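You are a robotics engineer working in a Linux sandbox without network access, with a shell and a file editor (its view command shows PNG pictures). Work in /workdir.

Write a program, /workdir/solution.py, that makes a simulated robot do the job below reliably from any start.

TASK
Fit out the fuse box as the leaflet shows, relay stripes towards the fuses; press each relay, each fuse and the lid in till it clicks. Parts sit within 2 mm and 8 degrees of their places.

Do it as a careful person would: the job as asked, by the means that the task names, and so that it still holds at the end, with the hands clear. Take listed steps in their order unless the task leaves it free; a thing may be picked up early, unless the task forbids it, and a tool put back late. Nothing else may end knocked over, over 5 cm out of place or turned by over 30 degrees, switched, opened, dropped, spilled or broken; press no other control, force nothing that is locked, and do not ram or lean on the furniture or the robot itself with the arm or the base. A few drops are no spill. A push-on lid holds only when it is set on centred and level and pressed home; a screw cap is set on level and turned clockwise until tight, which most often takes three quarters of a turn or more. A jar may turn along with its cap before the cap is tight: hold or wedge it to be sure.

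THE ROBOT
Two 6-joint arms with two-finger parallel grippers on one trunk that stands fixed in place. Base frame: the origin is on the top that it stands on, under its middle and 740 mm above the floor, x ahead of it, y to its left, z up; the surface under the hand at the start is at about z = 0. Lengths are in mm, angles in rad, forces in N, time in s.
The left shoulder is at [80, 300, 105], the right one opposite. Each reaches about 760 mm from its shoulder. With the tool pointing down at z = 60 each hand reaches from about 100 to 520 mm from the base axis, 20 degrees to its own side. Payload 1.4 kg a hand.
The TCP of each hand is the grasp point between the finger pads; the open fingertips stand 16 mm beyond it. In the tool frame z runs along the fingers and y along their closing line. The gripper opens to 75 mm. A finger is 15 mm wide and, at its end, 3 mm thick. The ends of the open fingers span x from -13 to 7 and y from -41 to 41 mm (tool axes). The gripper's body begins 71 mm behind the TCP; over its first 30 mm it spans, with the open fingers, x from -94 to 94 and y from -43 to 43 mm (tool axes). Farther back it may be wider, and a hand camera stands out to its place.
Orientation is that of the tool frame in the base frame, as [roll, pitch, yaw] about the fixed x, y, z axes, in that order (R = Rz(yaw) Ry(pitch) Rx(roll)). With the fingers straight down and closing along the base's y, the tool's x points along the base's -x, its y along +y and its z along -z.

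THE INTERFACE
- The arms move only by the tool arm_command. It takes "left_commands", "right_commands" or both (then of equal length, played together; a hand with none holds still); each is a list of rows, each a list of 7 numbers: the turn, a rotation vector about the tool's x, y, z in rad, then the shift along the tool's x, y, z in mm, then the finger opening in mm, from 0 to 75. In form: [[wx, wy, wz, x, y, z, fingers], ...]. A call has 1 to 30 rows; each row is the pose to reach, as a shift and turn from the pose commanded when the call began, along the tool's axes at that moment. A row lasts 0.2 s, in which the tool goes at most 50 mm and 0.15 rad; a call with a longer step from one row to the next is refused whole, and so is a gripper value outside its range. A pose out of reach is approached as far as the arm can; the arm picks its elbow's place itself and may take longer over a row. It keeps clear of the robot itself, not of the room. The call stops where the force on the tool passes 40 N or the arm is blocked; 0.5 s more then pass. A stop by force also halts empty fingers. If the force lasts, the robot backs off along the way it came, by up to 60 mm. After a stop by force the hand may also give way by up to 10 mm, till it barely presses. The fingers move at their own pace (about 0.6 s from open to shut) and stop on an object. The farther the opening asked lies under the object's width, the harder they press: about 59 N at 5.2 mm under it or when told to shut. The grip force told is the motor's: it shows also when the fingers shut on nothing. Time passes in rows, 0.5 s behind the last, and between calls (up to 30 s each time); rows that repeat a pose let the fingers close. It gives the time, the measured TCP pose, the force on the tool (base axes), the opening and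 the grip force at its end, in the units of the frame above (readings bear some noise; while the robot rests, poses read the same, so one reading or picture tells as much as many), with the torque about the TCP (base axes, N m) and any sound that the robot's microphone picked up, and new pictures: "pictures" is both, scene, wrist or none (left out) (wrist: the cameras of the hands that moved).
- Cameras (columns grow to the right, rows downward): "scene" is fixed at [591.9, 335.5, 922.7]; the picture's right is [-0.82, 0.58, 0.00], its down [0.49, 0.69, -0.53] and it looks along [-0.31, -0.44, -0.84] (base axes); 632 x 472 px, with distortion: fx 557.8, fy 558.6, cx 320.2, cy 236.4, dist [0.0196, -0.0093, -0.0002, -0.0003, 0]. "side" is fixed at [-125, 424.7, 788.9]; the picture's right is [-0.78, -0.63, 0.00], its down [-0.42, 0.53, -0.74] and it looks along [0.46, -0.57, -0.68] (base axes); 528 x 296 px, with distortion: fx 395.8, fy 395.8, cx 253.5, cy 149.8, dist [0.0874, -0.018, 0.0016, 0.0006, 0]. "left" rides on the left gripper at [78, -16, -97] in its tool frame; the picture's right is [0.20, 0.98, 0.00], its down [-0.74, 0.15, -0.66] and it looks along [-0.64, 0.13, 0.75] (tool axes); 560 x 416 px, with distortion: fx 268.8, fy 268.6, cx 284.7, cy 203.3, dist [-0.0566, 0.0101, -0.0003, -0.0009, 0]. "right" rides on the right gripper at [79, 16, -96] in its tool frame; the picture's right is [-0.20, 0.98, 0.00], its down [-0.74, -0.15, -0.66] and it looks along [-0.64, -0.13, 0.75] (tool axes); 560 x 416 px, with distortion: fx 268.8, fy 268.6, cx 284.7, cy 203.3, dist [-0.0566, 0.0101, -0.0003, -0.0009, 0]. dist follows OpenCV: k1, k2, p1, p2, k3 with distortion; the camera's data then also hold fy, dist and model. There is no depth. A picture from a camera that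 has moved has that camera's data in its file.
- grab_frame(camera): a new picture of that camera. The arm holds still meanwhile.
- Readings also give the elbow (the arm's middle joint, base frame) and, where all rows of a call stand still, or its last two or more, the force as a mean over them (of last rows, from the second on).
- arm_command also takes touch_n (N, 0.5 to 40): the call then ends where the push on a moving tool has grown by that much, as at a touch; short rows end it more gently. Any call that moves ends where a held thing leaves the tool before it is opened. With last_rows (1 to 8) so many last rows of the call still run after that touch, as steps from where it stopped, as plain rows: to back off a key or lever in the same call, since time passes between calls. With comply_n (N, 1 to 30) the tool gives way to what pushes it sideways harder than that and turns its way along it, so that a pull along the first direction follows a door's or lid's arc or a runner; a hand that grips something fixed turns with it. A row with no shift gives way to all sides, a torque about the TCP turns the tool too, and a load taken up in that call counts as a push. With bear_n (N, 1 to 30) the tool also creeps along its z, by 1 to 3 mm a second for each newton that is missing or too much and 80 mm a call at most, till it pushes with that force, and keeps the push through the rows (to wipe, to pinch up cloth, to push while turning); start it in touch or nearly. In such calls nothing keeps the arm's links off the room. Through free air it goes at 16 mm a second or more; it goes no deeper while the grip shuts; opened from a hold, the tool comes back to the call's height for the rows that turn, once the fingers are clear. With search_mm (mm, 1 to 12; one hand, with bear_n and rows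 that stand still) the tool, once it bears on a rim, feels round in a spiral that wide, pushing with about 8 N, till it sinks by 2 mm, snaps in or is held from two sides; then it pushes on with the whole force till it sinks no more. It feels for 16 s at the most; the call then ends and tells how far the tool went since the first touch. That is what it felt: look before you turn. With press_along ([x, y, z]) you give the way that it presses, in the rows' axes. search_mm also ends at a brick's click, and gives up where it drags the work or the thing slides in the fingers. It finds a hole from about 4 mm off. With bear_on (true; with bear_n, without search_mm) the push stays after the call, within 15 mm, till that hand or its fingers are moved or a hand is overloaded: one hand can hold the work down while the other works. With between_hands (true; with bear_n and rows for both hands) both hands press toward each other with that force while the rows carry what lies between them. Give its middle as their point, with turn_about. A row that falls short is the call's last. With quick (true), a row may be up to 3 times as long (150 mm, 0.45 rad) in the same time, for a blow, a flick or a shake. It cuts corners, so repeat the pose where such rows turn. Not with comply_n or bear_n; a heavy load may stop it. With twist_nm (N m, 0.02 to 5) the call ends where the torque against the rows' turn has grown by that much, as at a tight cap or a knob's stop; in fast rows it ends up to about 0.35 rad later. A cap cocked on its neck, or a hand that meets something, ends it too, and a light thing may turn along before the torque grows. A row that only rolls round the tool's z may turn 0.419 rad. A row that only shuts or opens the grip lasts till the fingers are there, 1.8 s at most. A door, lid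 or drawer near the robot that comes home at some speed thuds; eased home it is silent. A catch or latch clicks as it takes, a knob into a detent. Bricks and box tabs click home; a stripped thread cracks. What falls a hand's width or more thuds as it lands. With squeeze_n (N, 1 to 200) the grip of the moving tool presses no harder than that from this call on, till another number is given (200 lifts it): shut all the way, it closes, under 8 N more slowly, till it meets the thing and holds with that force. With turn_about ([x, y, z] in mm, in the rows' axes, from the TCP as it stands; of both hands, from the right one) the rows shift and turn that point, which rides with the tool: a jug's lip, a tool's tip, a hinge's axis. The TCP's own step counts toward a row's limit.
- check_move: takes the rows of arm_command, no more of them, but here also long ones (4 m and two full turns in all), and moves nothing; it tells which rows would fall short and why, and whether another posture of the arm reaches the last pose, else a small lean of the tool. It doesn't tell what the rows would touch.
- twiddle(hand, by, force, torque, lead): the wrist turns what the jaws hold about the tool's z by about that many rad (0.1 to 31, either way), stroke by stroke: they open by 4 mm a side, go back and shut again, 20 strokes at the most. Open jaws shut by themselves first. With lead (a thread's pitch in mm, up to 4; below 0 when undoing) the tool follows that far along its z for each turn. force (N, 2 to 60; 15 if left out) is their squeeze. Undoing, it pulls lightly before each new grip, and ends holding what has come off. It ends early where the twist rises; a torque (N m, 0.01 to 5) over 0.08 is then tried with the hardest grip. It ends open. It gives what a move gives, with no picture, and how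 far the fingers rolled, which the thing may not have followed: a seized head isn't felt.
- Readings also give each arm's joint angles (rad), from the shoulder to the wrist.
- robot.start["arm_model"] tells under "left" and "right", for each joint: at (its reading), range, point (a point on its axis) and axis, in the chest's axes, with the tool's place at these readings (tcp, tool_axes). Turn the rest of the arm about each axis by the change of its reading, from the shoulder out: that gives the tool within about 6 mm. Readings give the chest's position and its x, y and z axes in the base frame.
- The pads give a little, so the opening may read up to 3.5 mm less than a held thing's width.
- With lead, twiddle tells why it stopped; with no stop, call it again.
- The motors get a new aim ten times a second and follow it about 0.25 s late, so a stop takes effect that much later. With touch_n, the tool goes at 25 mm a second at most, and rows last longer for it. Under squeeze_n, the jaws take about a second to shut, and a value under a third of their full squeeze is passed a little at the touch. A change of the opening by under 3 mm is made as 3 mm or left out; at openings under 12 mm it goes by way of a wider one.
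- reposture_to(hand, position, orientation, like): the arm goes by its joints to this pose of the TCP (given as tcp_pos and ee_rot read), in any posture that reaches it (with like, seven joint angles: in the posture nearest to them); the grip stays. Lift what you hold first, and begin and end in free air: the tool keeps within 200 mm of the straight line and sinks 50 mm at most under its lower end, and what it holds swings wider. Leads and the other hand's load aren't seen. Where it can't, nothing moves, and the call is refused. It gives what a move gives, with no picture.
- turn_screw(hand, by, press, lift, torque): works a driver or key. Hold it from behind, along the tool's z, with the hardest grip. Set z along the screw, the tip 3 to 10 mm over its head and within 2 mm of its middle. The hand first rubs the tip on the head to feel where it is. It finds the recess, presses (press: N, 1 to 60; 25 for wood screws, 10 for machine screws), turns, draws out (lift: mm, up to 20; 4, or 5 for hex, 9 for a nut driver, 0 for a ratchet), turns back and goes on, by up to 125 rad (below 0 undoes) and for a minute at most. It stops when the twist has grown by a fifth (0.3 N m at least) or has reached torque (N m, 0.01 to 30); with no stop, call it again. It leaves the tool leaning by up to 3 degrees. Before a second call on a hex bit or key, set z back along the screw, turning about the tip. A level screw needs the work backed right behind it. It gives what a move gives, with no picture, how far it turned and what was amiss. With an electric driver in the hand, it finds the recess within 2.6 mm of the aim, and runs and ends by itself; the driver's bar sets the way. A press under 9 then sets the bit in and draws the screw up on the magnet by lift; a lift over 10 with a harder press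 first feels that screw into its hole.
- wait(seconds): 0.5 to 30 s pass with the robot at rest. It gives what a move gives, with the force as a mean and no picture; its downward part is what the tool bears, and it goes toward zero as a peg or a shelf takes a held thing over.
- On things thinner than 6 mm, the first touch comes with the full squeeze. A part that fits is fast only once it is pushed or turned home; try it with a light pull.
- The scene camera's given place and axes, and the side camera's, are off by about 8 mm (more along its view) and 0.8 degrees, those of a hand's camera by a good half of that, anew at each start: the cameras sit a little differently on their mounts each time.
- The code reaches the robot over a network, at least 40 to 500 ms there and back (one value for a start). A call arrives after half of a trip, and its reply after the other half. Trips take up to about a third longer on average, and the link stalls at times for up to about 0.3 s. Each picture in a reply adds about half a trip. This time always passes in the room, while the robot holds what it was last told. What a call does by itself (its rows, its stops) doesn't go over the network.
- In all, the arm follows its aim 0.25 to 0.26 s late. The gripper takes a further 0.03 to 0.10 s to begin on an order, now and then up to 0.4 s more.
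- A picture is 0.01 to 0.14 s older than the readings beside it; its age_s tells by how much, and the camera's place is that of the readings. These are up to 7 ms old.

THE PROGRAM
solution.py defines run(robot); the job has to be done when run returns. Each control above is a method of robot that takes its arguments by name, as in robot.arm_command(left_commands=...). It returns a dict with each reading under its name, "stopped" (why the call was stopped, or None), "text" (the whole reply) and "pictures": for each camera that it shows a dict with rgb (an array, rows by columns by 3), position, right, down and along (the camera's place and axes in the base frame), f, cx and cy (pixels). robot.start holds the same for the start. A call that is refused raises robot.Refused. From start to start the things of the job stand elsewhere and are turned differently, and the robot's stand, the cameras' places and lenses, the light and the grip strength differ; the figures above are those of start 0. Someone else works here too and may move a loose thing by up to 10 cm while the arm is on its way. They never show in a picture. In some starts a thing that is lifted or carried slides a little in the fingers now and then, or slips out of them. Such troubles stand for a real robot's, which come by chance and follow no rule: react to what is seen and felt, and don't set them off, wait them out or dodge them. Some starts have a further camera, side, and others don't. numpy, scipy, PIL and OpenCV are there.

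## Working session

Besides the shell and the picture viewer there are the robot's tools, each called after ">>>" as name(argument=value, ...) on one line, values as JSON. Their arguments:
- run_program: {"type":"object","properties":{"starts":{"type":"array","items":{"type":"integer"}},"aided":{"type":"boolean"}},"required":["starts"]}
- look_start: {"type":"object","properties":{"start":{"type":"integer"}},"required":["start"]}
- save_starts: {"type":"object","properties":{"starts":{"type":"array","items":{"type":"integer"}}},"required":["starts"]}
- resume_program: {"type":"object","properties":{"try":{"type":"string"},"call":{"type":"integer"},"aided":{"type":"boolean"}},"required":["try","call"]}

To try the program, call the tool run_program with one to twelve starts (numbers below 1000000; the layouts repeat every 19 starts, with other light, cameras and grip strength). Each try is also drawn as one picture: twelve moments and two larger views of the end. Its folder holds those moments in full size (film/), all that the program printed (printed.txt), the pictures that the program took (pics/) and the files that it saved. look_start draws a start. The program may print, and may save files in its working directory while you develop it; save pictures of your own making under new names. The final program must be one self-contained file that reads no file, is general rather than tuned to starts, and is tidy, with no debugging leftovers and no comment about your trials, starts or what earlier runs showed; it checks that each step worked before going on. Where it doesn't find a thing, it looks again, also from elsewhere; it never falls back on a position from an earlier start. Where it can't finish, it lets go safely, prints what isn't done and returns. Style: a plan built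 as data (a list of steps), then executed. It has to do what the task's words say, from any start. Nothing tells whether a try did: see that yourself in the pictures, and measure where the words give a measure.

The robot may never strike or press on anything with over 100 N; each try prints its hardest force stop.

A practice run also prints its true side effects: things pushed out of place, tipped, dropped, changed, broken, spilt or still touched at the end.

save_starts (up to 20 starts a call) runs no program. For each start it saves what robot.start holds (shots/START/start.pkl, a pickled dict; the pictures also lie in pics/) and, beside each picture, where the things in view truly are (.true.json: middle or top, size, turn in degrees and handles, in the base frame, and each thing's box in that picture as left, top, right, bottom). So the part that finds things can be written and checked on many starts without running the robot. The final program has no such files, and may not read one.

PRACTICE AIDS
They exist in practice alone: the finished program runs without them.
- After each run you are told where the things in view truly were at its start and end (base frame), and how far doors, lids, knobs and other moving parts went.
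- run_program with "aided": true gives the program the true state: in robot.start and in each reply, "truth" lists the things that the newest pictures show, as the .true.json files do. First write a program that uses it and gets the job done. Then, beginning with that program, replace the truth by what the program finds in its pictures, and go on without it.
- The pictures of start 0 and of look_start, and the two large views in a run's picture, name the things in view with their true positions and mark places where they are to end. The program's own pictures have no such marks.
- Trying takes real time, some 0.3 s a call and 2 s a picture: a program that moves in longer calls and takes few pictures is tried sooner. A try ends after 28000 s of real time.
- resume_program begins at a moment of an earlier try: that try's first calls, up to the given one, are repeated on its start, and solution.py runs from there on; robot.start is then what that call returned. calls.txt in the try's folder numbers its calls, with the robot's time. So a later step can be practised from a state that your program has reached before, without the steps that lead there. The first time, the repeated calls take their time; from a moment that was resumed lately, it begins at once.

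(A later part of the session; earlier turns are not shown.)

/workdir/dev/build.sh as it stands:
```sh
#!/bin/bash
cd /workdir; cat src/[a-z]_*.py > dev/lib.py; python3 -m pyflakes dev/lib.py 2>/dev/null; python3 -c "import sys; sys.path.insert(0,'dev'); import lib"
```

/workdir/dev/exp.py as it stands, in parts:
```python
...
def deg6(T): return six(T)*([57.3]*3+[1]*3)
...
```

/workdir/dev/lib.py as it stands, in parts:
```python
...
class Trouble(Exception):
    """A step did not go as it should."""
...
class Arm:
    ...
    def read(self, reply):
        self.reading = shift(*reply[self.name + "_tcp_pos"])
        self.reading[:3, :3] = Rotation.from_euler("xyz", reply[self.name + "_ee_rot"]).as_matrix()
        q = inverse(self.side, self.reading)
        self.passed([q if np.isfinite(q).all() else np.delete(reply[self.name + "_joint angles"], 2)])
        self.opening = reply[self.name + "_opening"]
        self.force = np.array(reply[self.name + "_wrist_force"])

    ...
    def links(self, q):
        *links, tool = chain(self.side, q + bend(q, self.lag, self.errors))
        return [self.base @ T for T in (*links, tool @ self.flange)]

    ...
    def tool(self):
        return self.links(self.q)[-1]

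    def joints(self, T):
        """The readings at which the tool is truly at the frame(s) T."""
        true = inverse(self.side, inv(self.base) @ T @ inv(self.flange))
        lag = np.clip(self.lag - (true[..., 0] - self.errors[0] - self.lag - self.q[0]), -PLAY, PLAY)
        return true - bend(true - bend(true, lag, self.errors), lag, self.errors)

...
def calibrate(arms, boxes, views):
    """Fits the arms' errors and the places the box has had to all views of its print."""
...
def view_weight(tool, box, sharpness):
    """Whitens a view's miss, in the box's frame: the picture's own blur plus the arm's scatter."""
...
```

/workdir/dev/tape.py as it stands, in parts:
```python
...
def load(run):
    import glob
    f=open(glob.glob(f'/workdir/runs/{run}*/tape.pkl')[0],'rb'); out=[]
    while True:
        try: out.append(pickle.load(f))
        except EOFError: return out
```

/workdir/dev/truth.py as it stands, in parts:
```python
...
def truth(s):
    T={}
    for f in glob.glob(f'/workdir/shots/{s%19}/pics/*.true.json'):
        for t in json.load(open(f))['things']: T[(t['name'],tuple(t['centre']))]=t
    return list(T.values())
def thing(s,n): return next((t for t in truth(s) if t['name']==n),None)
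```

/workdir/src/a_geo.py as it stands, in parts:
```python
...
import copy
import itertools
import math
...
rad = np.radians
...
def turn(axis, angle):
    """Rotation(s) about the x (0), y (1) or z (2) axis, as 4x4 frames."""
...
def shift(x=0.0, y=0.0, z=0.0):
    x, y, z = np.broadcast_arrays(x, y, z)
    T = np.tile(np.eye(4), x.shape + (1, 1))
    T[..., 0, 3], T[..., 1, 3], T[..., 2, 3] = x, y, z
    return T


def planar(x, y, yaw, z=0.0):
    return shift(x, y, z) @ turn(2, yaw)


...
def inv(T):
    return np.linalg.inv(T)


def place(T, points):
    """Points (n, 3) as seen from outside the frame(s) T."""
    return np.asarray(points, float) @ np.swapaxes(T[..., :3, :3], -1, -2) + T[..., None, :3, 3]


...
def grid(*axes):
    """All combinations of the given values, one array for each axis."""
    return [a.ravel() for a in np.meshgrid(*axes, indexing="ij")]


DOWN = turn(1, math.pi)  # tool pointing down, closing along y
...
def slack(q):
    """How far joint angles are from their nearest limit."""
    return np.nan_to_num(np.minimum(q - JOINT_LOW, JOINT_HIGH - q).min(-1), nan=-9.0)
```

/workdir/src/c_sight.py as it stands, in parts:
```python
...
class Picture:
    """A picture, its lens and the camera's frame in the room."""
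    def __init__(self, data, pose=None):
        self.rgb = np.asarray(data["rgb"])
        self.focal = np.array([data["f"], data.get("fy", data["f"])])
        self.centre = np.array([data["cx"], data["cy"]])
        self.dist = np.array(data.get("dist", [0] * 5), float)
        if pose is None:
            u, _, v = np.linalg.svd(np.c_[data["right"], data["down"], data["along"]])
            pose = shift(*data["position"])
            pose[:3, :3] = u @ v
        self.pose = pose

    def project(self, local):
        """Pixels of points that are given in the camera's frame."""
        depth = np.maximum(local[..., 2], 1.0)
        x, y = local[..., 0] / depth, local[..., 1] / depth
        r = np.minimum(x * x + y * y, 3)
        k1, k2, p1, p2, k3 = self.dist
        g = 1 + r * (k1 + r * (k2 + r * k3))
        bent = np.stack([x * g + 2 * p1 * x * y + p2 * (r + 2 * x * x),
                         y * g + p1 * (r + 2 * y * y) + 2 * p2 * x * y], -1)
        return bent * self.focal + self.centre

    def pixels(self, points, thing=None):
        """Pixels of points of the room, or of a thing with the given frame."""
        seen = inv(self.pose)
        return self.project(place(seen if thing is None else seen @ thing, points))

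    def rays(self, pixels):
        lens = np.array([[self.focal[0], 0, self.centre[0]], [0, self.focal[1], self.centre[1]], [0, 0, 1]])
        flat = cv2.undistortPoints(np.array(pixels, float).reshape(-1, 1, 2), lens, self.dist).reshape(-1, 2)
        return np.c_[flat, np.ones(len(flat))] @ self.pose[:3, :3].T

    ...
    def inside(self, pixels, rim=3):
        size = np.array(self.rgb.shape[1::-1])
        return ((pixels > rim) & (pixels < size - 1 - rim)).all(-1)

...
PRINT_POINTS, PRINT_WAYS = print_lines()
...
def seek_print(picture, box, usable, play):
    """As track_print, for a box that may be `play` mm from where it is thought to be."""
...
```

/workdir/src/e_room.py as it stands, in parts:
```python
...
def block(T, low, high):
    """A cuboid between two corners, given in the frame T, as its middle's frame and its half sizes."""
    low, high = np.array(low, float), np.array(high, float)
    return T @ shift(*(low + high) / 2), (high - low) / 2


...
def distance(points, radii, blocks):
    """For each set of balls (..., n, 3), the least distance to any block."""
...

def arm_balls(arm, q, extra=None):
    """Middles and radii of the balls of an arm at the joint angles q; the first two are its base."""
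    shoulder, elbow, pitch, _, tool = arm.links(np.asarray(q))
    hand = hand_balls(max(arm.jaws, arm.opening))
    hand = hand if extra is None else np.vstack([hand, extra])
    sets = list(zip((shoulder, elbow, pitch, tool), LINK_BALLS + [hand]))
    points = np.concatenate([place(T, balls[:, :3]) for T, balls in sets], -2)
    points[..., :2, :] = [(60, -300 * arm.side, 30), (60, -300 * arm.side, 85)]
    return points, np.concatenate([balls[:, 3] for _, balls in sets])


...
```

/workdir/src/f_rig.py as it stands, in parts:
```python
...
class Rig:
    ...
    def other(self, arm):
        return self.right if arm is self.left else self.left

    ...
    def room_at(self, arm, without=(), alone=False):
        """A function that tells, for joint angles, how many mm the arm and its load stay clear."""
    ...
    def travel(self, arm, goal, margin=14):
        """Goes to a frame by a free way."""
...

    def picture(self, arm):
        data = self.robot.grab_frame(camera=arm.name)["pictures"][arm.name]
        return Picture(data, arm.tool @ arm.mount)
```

View /workdir/v/a.png

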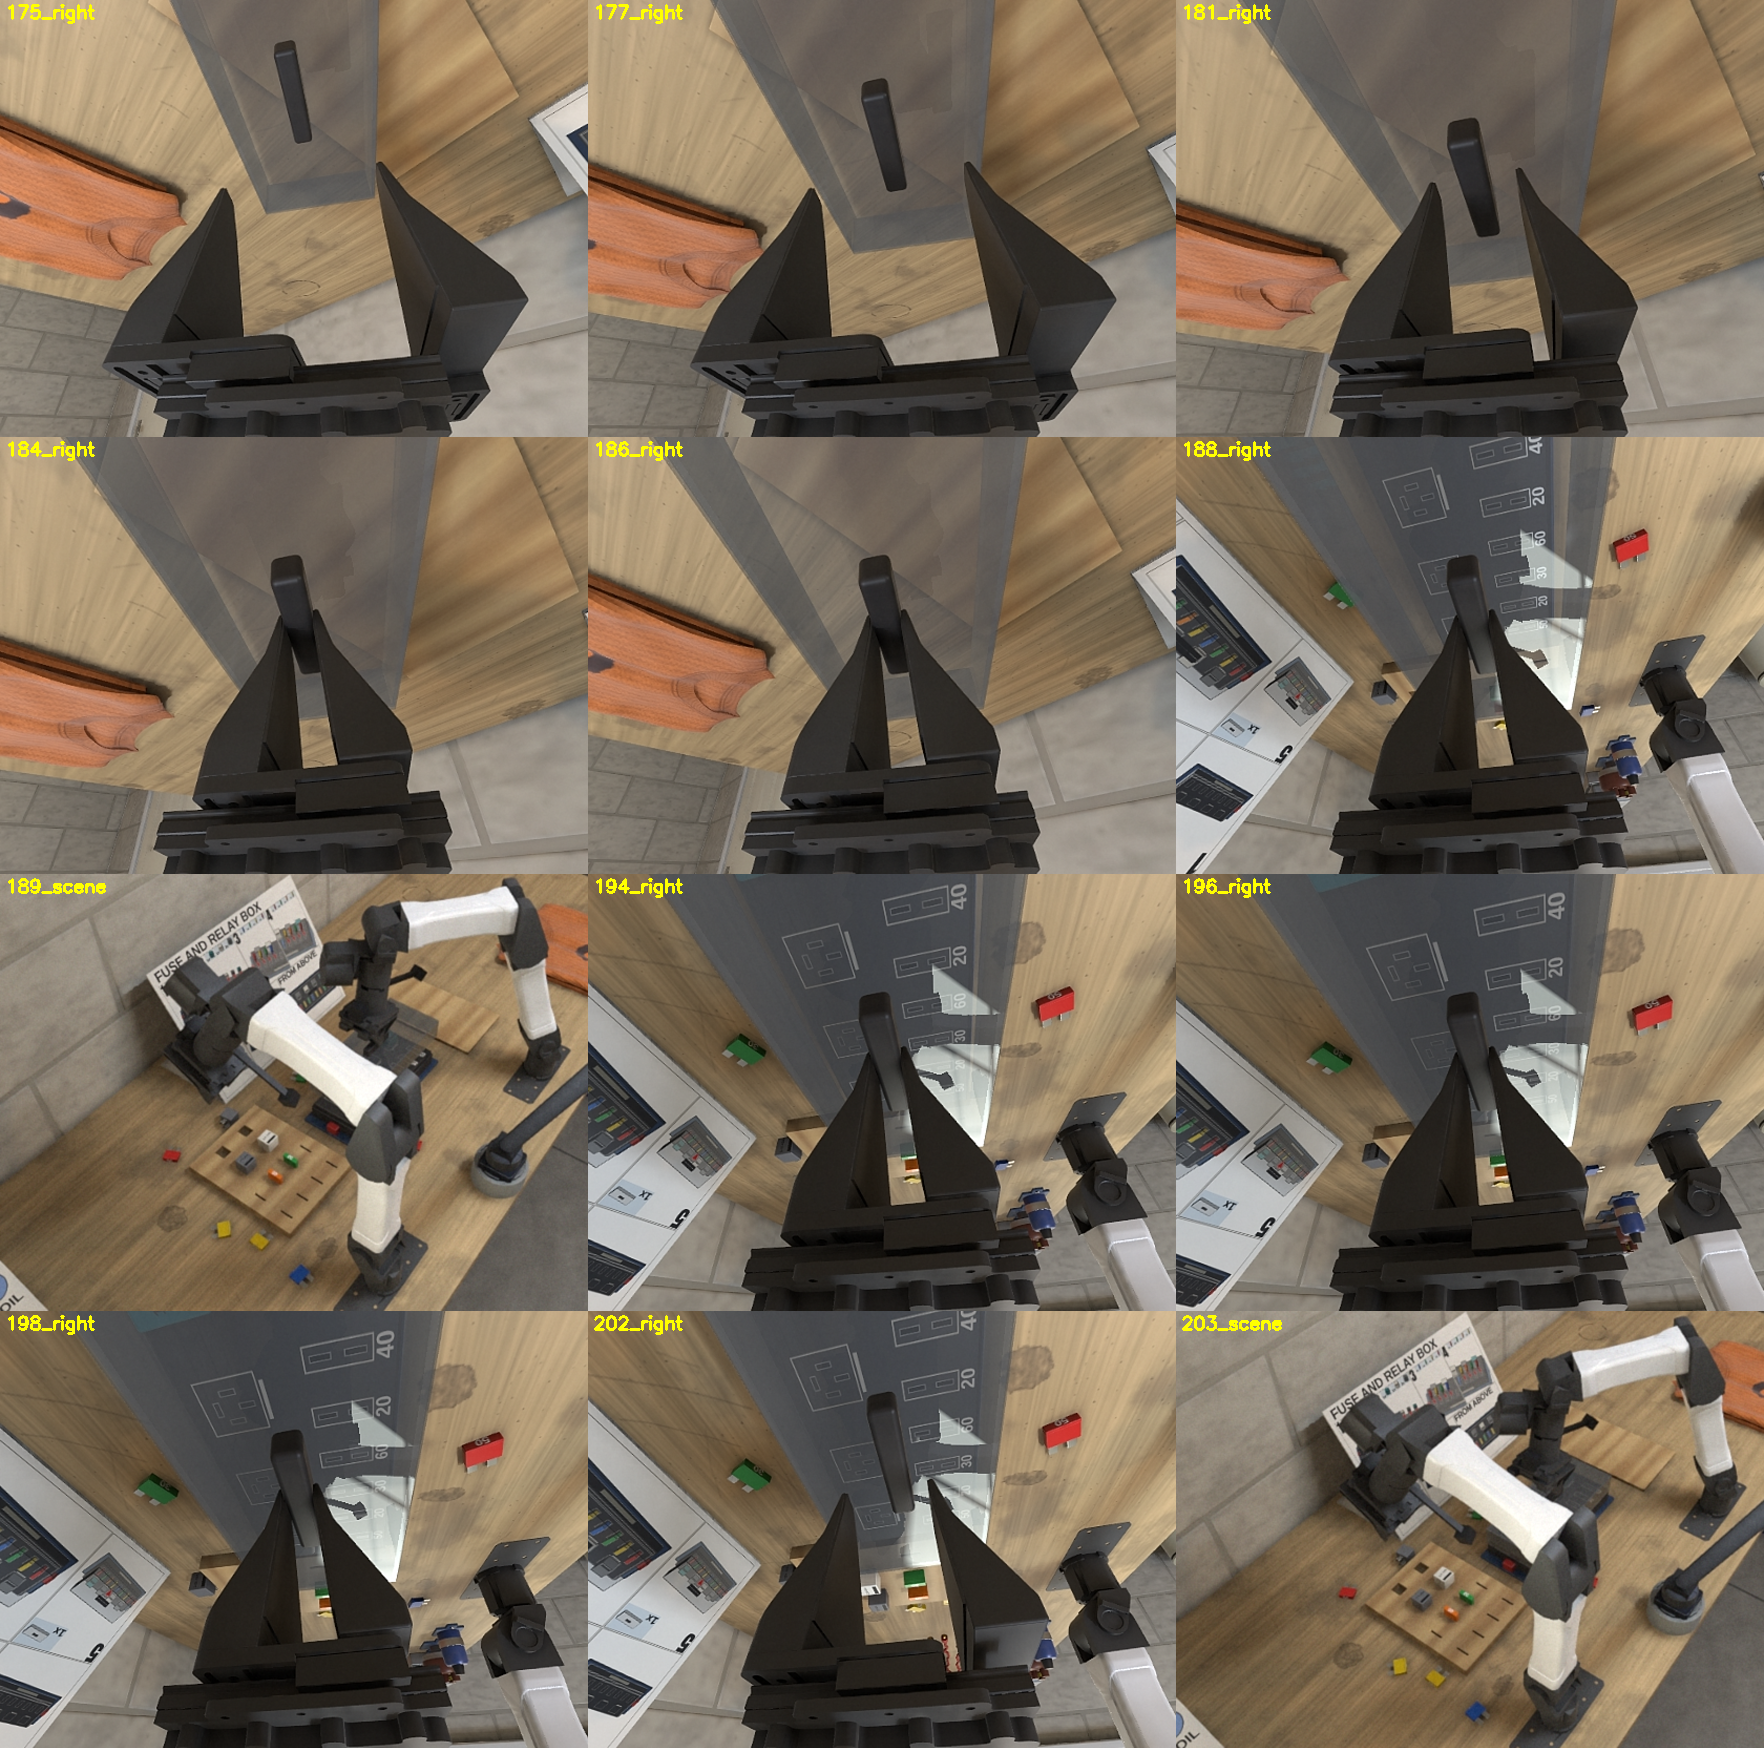

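```bash
cd /workdir
python3 - <<'E'
s=open('/workdir/src/e_room.py').read()
s=s.replace('''def arm_balls(''','''def hidden(eye, points, middles, radii):
    """Which points the balls hide from the eye."""
    ways = points - eye
    lengths = np.linalg.norm(ways, axis=-1, keepdims=True)
    along = (ways / lengths) @ (middles - eye).T
    aside = ((middles - eye) ** 2).sum(-1) - along ** 2
    return ((aside < radii ** 2) & (along > 30) & (along < lengths)).any(-1)


def arm_balls(''')
open('/workdir/src/e_room.py','w').write(s)
s=open('/workdir/src/c_sight.py').read()
s=s.replace('''        self.pose = pose

''','''        self.pose = pose
        self.balls = np.zeros((0, 3)), np.zeros(0)  # the robot's, in the camera's frame

    def sees(self, points, thing=None, rim=3):
        """Which points are in the picture and not behind the robot."""
        local = place(inv(self.pose) if thing is None else inv(self.pose) @ thing, points)
        return (local[:, 2] > 30) & self.inside(self.project(local), rim) & ~hidden(np.zeros(3), local, *self.balls)

    @functools.cached_property
    def free(self):
        """1 where the picture doesn't show the robot."""
        mask = np.ones(self.rgb.shape[:2], np.float32)
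        ring = np.linspace(0, 2 * math.pi, 12, endpoint=False)[:, None]
        for middle, radius in zip(*self.balls):
            if middle[2] > 25 and np.linalg.norm(middle) > radius + 20 and np.hypot(*middle[:2]) - radius < 1.6 * middle[2]:
                u, v = np.linalg.svd(middle[None])[2][1:]
                rim = self.project(middle + (radius + 1) * (np.cos(ring) * u + np.sin(ring) * v))
                cv2.fillConvexPoly(mask, rim.round().astype(np.int32), 0)
        mask[[0, -1]] = mask[:, [0, -1]] = 0
        return mask

''',1)
open('/workdir/src/c_sight.py','w').write(s)
s=open('/workdir/src/f_rig.py').read()
s=s[:s.index('    def picture(self, arm):')]+'''    def picture(self, arm):
        picture = Picture(self.robot.grab_frame(camera=arm.name)["pictures"][arm.name], arm.tool @ arm.mount)
        middles, radii = (np.concatenate(pair) for pair in zip(*(arm_balls(each, each.q) for each in self.arms)))
        picture.balls = place(inv(picture.pose), middles), radii + 0.7
        picture.taken = arm, arm.q
        return picture

    def viewpoints(self, arm, target, distances, margin=25):
        """Free tool frames from which the camera has the target in clear view, and how steeply each looks."""
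        yaw, tilt, roll, far = grid(rad(np.arange(0, 360, 15)), rad(np.arange(-45, 46, 15)), rad(np.arange(-30, 31, 15)), distances)
        frames = turn(2, yaw) @ turn(0, roll) @ DOWN @ turn(1, tilt)
        sights = frames[:, :3, :3] @ arm.mount[:3, :3] @ [0, -0.26, 0.966]
        eyes = target - sights * far[:, None]
        frames[:, :3, 3] = eyes - frames[:, :3, :3] @ arm.mount[:3, 3]
        good = (sights[:, 2] < -0.55) & (arm.slack(frames) > 0.1)
        frames, sights, eyes = frames[good], sights[good], eyes[good]
        q = arm.joints(frames)
        good = self.room_at(arm)(q) > margin
        others = arm_balls(self.other(arm), self.other(arm).q)
        middles, radii = arm_balls(arm, q)
        for k in np.flatnonzero(good):
            good[k] = not (hidden(eyes[k], target[None], middles[k, :16], radii[:16] + 25)[0]
                           or hidden(eyes[k], target[None], others[0], others[1] + 25)[0])
        ways = target + (eyes[:, None] - target) * np.linspace(0.25, 0.9, 8)[:, None]
        good &= distance(ways, 0, self.blocks(("unknown",))) > 12
        return frames[good], -sights[good, 2]

    def face(self, arm, target, distances, margin=25, steepness=3.0):
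        """Takes the camera to a steep view of the target that isn't far to go."""
        frames, steep = self.viewpoints(arm, np.array(target, float), distances, margin)
        if not len(frames):
            raise Trouble("no place to look from")
        way = np.linalg.norm((arm.joints(frames) - arm.q) * [1, 1, 1, 0.6, 0.6, 0.3], axis=1)
        self.travel(arm, frames[np.argmax(steepness * steep - 0.3 * way)], margin - 5)
'''
open('/workdir/src/f_rig.py','w').write(s)
E
sed -i 's/^import itertools/import functools\nimport itertools/' src/a_geo.py; dev/build.sh
cat > dev/collect.py <<'E'
"""Collects survey, calibration and close-up pictures, steering by the truth (dev only)."""
from exp import *
PARK={'left':[-0.5,-0.25,1.25,1.35,1.57,0],'right':[-0.5,-0.25,1.25,1.35,1.57,0]}
SPOTS={'right':[(330,-430),(490,-120),(310,-110),(120,-90)],'left':[(160,400),(350,340),(530,330),(510,90),(330,110),(120,110)]}
class C(X):
    known=False
    def blocks(s,without=()):
        B=[block(np.eye(4),[-250,-25,0],[25,25,900]),block(np.eye(4),[-45,-45,0],[45,45,70]),block(shift(465)@turn(1,rad(20)),[0,-900,-50],[300,900,900])]
        if not s.known: return B+([] if 'unknown' in without else [block(np.eye(4),[0,-800,0],[800,800,80])])
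        B[2]=block(shift(465)@turn(1,rad(20)),[0,-450,-50],[300,170,282])
        return B+super().blocks()[3:]
def collect(robot,s):
    x=C(robot,s); L,R=x.arms; pics=[]
    park=lambda a:x.travel(a,a.links(np.array(PARK[a.name]))[-1])
    def snap(a,tag): p=x.picture(a); p.tag=tag; pics.append(p); return p
    park(L)
    for a in (R,L):
        for xy in SPOTS[a.name]:
            try: x.face(a,(*xy,0),[300,340],35); snap(a,'survey')
            except Trouble as e: print(a.name,xy,e)
        done=[]
        F,st=x.viewpoints(a,x.boxes[-1][:3,3],[200,260],35); Q=a.joints(F)
        for k in range(7):
            sc=np.min([np.linalg.norm((Q-d)*[1.5,1.5,1.5,1,1.3,.5],axis=1) for d in done],0) if done else st
            i=sc.argmax(); done.append(Q[i]); x.travel(a,a.links(Q[i])[-1],30); p=snap(a,'box')
            B,n,H=seek_print(p,x.boxes[-1],p.sees(PRINT_POINTS,x.boxes[-1]),48 if k<2 else 16); d=deg6(inv(x.boxes[-1])@B)
            if n>80:
                x.views.append(dict(arm=a.name,q=a.q,lag=a.lag,seen=inv(p.pose)@B,place=0,weight=view_weight(a.tool,B,H))); x.boxes=calibrate(x.arms,x.boxes,x.views)
            if n<150 or k==6: print(a.name,k,len(F),n,d)
        if a is R: park(a)
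    x.known=True
    for t in x.T:
        if t['name'].endswith(('fuse','relay')):
            try: x.face(L,t['centre'],[170,200],20); snap(L,t)
            except Trouble as e: print(t['name'],t['centre'],e)
    park(L); t=[t for t in x.T if t['name']=='clear lid'][0]
    x.face(R,(*t['centre'][:2],70),[190],20); snap(R,t)
    for p in pics: a,q=p.taken; p.pose=a.links(q)[-1]@a.mount
    print(s,deg6(inv(planar(*truth.thing(s,'fuse box')['centre'][:2],rad(truth.thing(s,'fuse box')['yaw']),50))@x.boxes[-1]))
    x.robot=None; pickle.dump((x,pics),open(f'/workdir/v/data{s}.pkl','wb'))
def start_no(): return int(re.search(r'start(\d+)',os.getcwd()).group(1))
E
cat > solution.py <<'E'
import sys; sys.path.insert(0,'/workdir/dev')
from collect import *
def run(robot): collect(robot,start_no())
E
cat > t.py <<'E'
import sys; sys.path.insert(0,'dev')
from collect import *
class Fake:
    Refused=KeyError
    def __init__(s,n): s.start=pickle.load(open(f'/workdir/shots/{n}/start.pkl','rb'))
os.chdir('/tmp')
for s in (0,5,6,9):
    x=C(Fake(s),s); L,R=x.arms
    for a in x.arms: a.q=np.array(PARK[a.name])
    print(L.tool[:3,3])
    for a in (R,L):
        t=time.time(); print([(len(F),st.max().round(2) if len(F) else 0) for F,st in [x.viewpoints(a,np.array((*xy,0.)),[300,340],35) for xy in SPOTS[a.name]]],len(x.viewpoints(a,x.boxes[-1][:3,3],[200,260],35)[0]),time.time()-t)
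    x.known=True
    print([(len(F),round(float(st.max()),2) if len(F) else 0) for F,st in [x.viewpoints(L,np.array(t['centre']),[170,200],20) for t in x.T if t['name'].endswith(('fuse','relay'))]])
E
OMP_NUM_THREADS=1 python3 t.py | sed 's/np.float64//g'
```

```text
[296.8 428.2 343.4]
[(0, 0), (0, 0), (0, 0), (0, 0)] 0 0.2987549304962158
[(0, 0), (0, 0), (0, 0), (0, 0), (0, 0), (0, 0)] 0 0.204026460647583
[(28, 0.99), (134, 0.99), (2, 0.57), (95, 0.99), (354, 0.99), (385, 0.99), (320, 0.99), (24, 0.99), (325, 0.99), (230, 0.99), (16, 0.94), (523, 0.99)]
[296.8 428.2 343.4]
[(0, 0), (0, 0), (0, 0), (0, 0)] 0 0.22461867332458496
[(0, 0), (0, 0), (0, 0), (0, 0), (0, 0), (0, 0)] 0 0.24410247802734375
[(235, 0.99), (385, 0.99), (358, 0.99), (112, 0.98), (278, 0.99), (329, 0.99), (279, 0.99), (19, 0.99), (333, 0.99), (242, 0.99), (474, 0.99), (19, 0.99)]
[296.8 428.2 343.4]
[(0, 0), (0, 0), (0, 0), (0, 0)] 0 0.20472121238708496
[(0, 0), (0, 0), (0, 0), (0, 0), (0, 0), (0, 0)] 0 0.24561500549316406
[(304, 0.99), (341, 0.99), (10, 0.98), (199, 0.99), (103, 0.99), (347, 0.99), (341, 0.99), (191, 0.99), (363, 0.99), (307, 0.99), (235, 0.99), (246, 0.99)]
[296.8 428.2 343.4]
[(0, 0), (0, 0), (0, 0), (0, 0)] 0 0.22315669059753418
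[(0, 0), (0, 0), (0, 0), (0, 0), (0, 0), (0, 0)] 0 0.25815248489379883
[(154, 0.99), (83, 0.99), (0, 0), (43, 0.97), (39, 0.98), (291, 0.99), (258, 0.99), (148, 0.99), (281, 0.99), (206, 0.99), (337, 0.99), (200, 0.99)]
```

```bash
cd /workdir; ls; ls dev src v runs; wc -l src/*.py dev/*.py
```

```text
dev
dump.py
mont.py
pics
runs
shots
solution.py
src
start0
t.py
t2.py
t2b.py
t3.py
t4.py
v
dev:
__pycache__
boxv.py
build.sh
cam.py
collect.py
crop.py
drv.py
exp.py
fing.py
fit_fingers.py
kin.py
lay.py
lib.py
sheet.py
tape.py
truth.py

runs:
002_start7
003_start0
004_start0
005_start3
005_start4
006_start0
007_start3
008_start3
009_start3
010_start3
011_start3
012_start3
013_start3
014_start3
015_start3
016_start3
017_start3

src:
a_geo.py
b_facts.py
c_sight.py
d_arm.py
e_room.py
f_rig.py

v:
a.png
b.png
cal.pkl
s3_cal.pkl
s3_fuse.pkl
s3_lid.pkl
s3_relay.pkl
s3_relay2.pkl
scene0.png
scene12.png
scene16.png
scene4.png
scene8.png
top.npy
views.pkl
  141 src/a_geo.py
   20 src/b_facts.py
  224 src/c_sight.py
  121 src/d_arm.py
  125 src/e_room.py
  158 src/f_rig.py
   54 dev/boxv.py
   22 dev/cam.py
   41 dev/collect.py
    9 dev/crop.py
   39 dev/drv.py
   76 dev/exp.py
   37 dev/fing.py
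   26 dev/fit_fingers.py
   39 dev/kin.py
   25 dev/lay.py
  789 dev/lib.py
   14 dev/sheet.py
   19 dev/tape.py
    7 dev/truth.py
 1986 total
```

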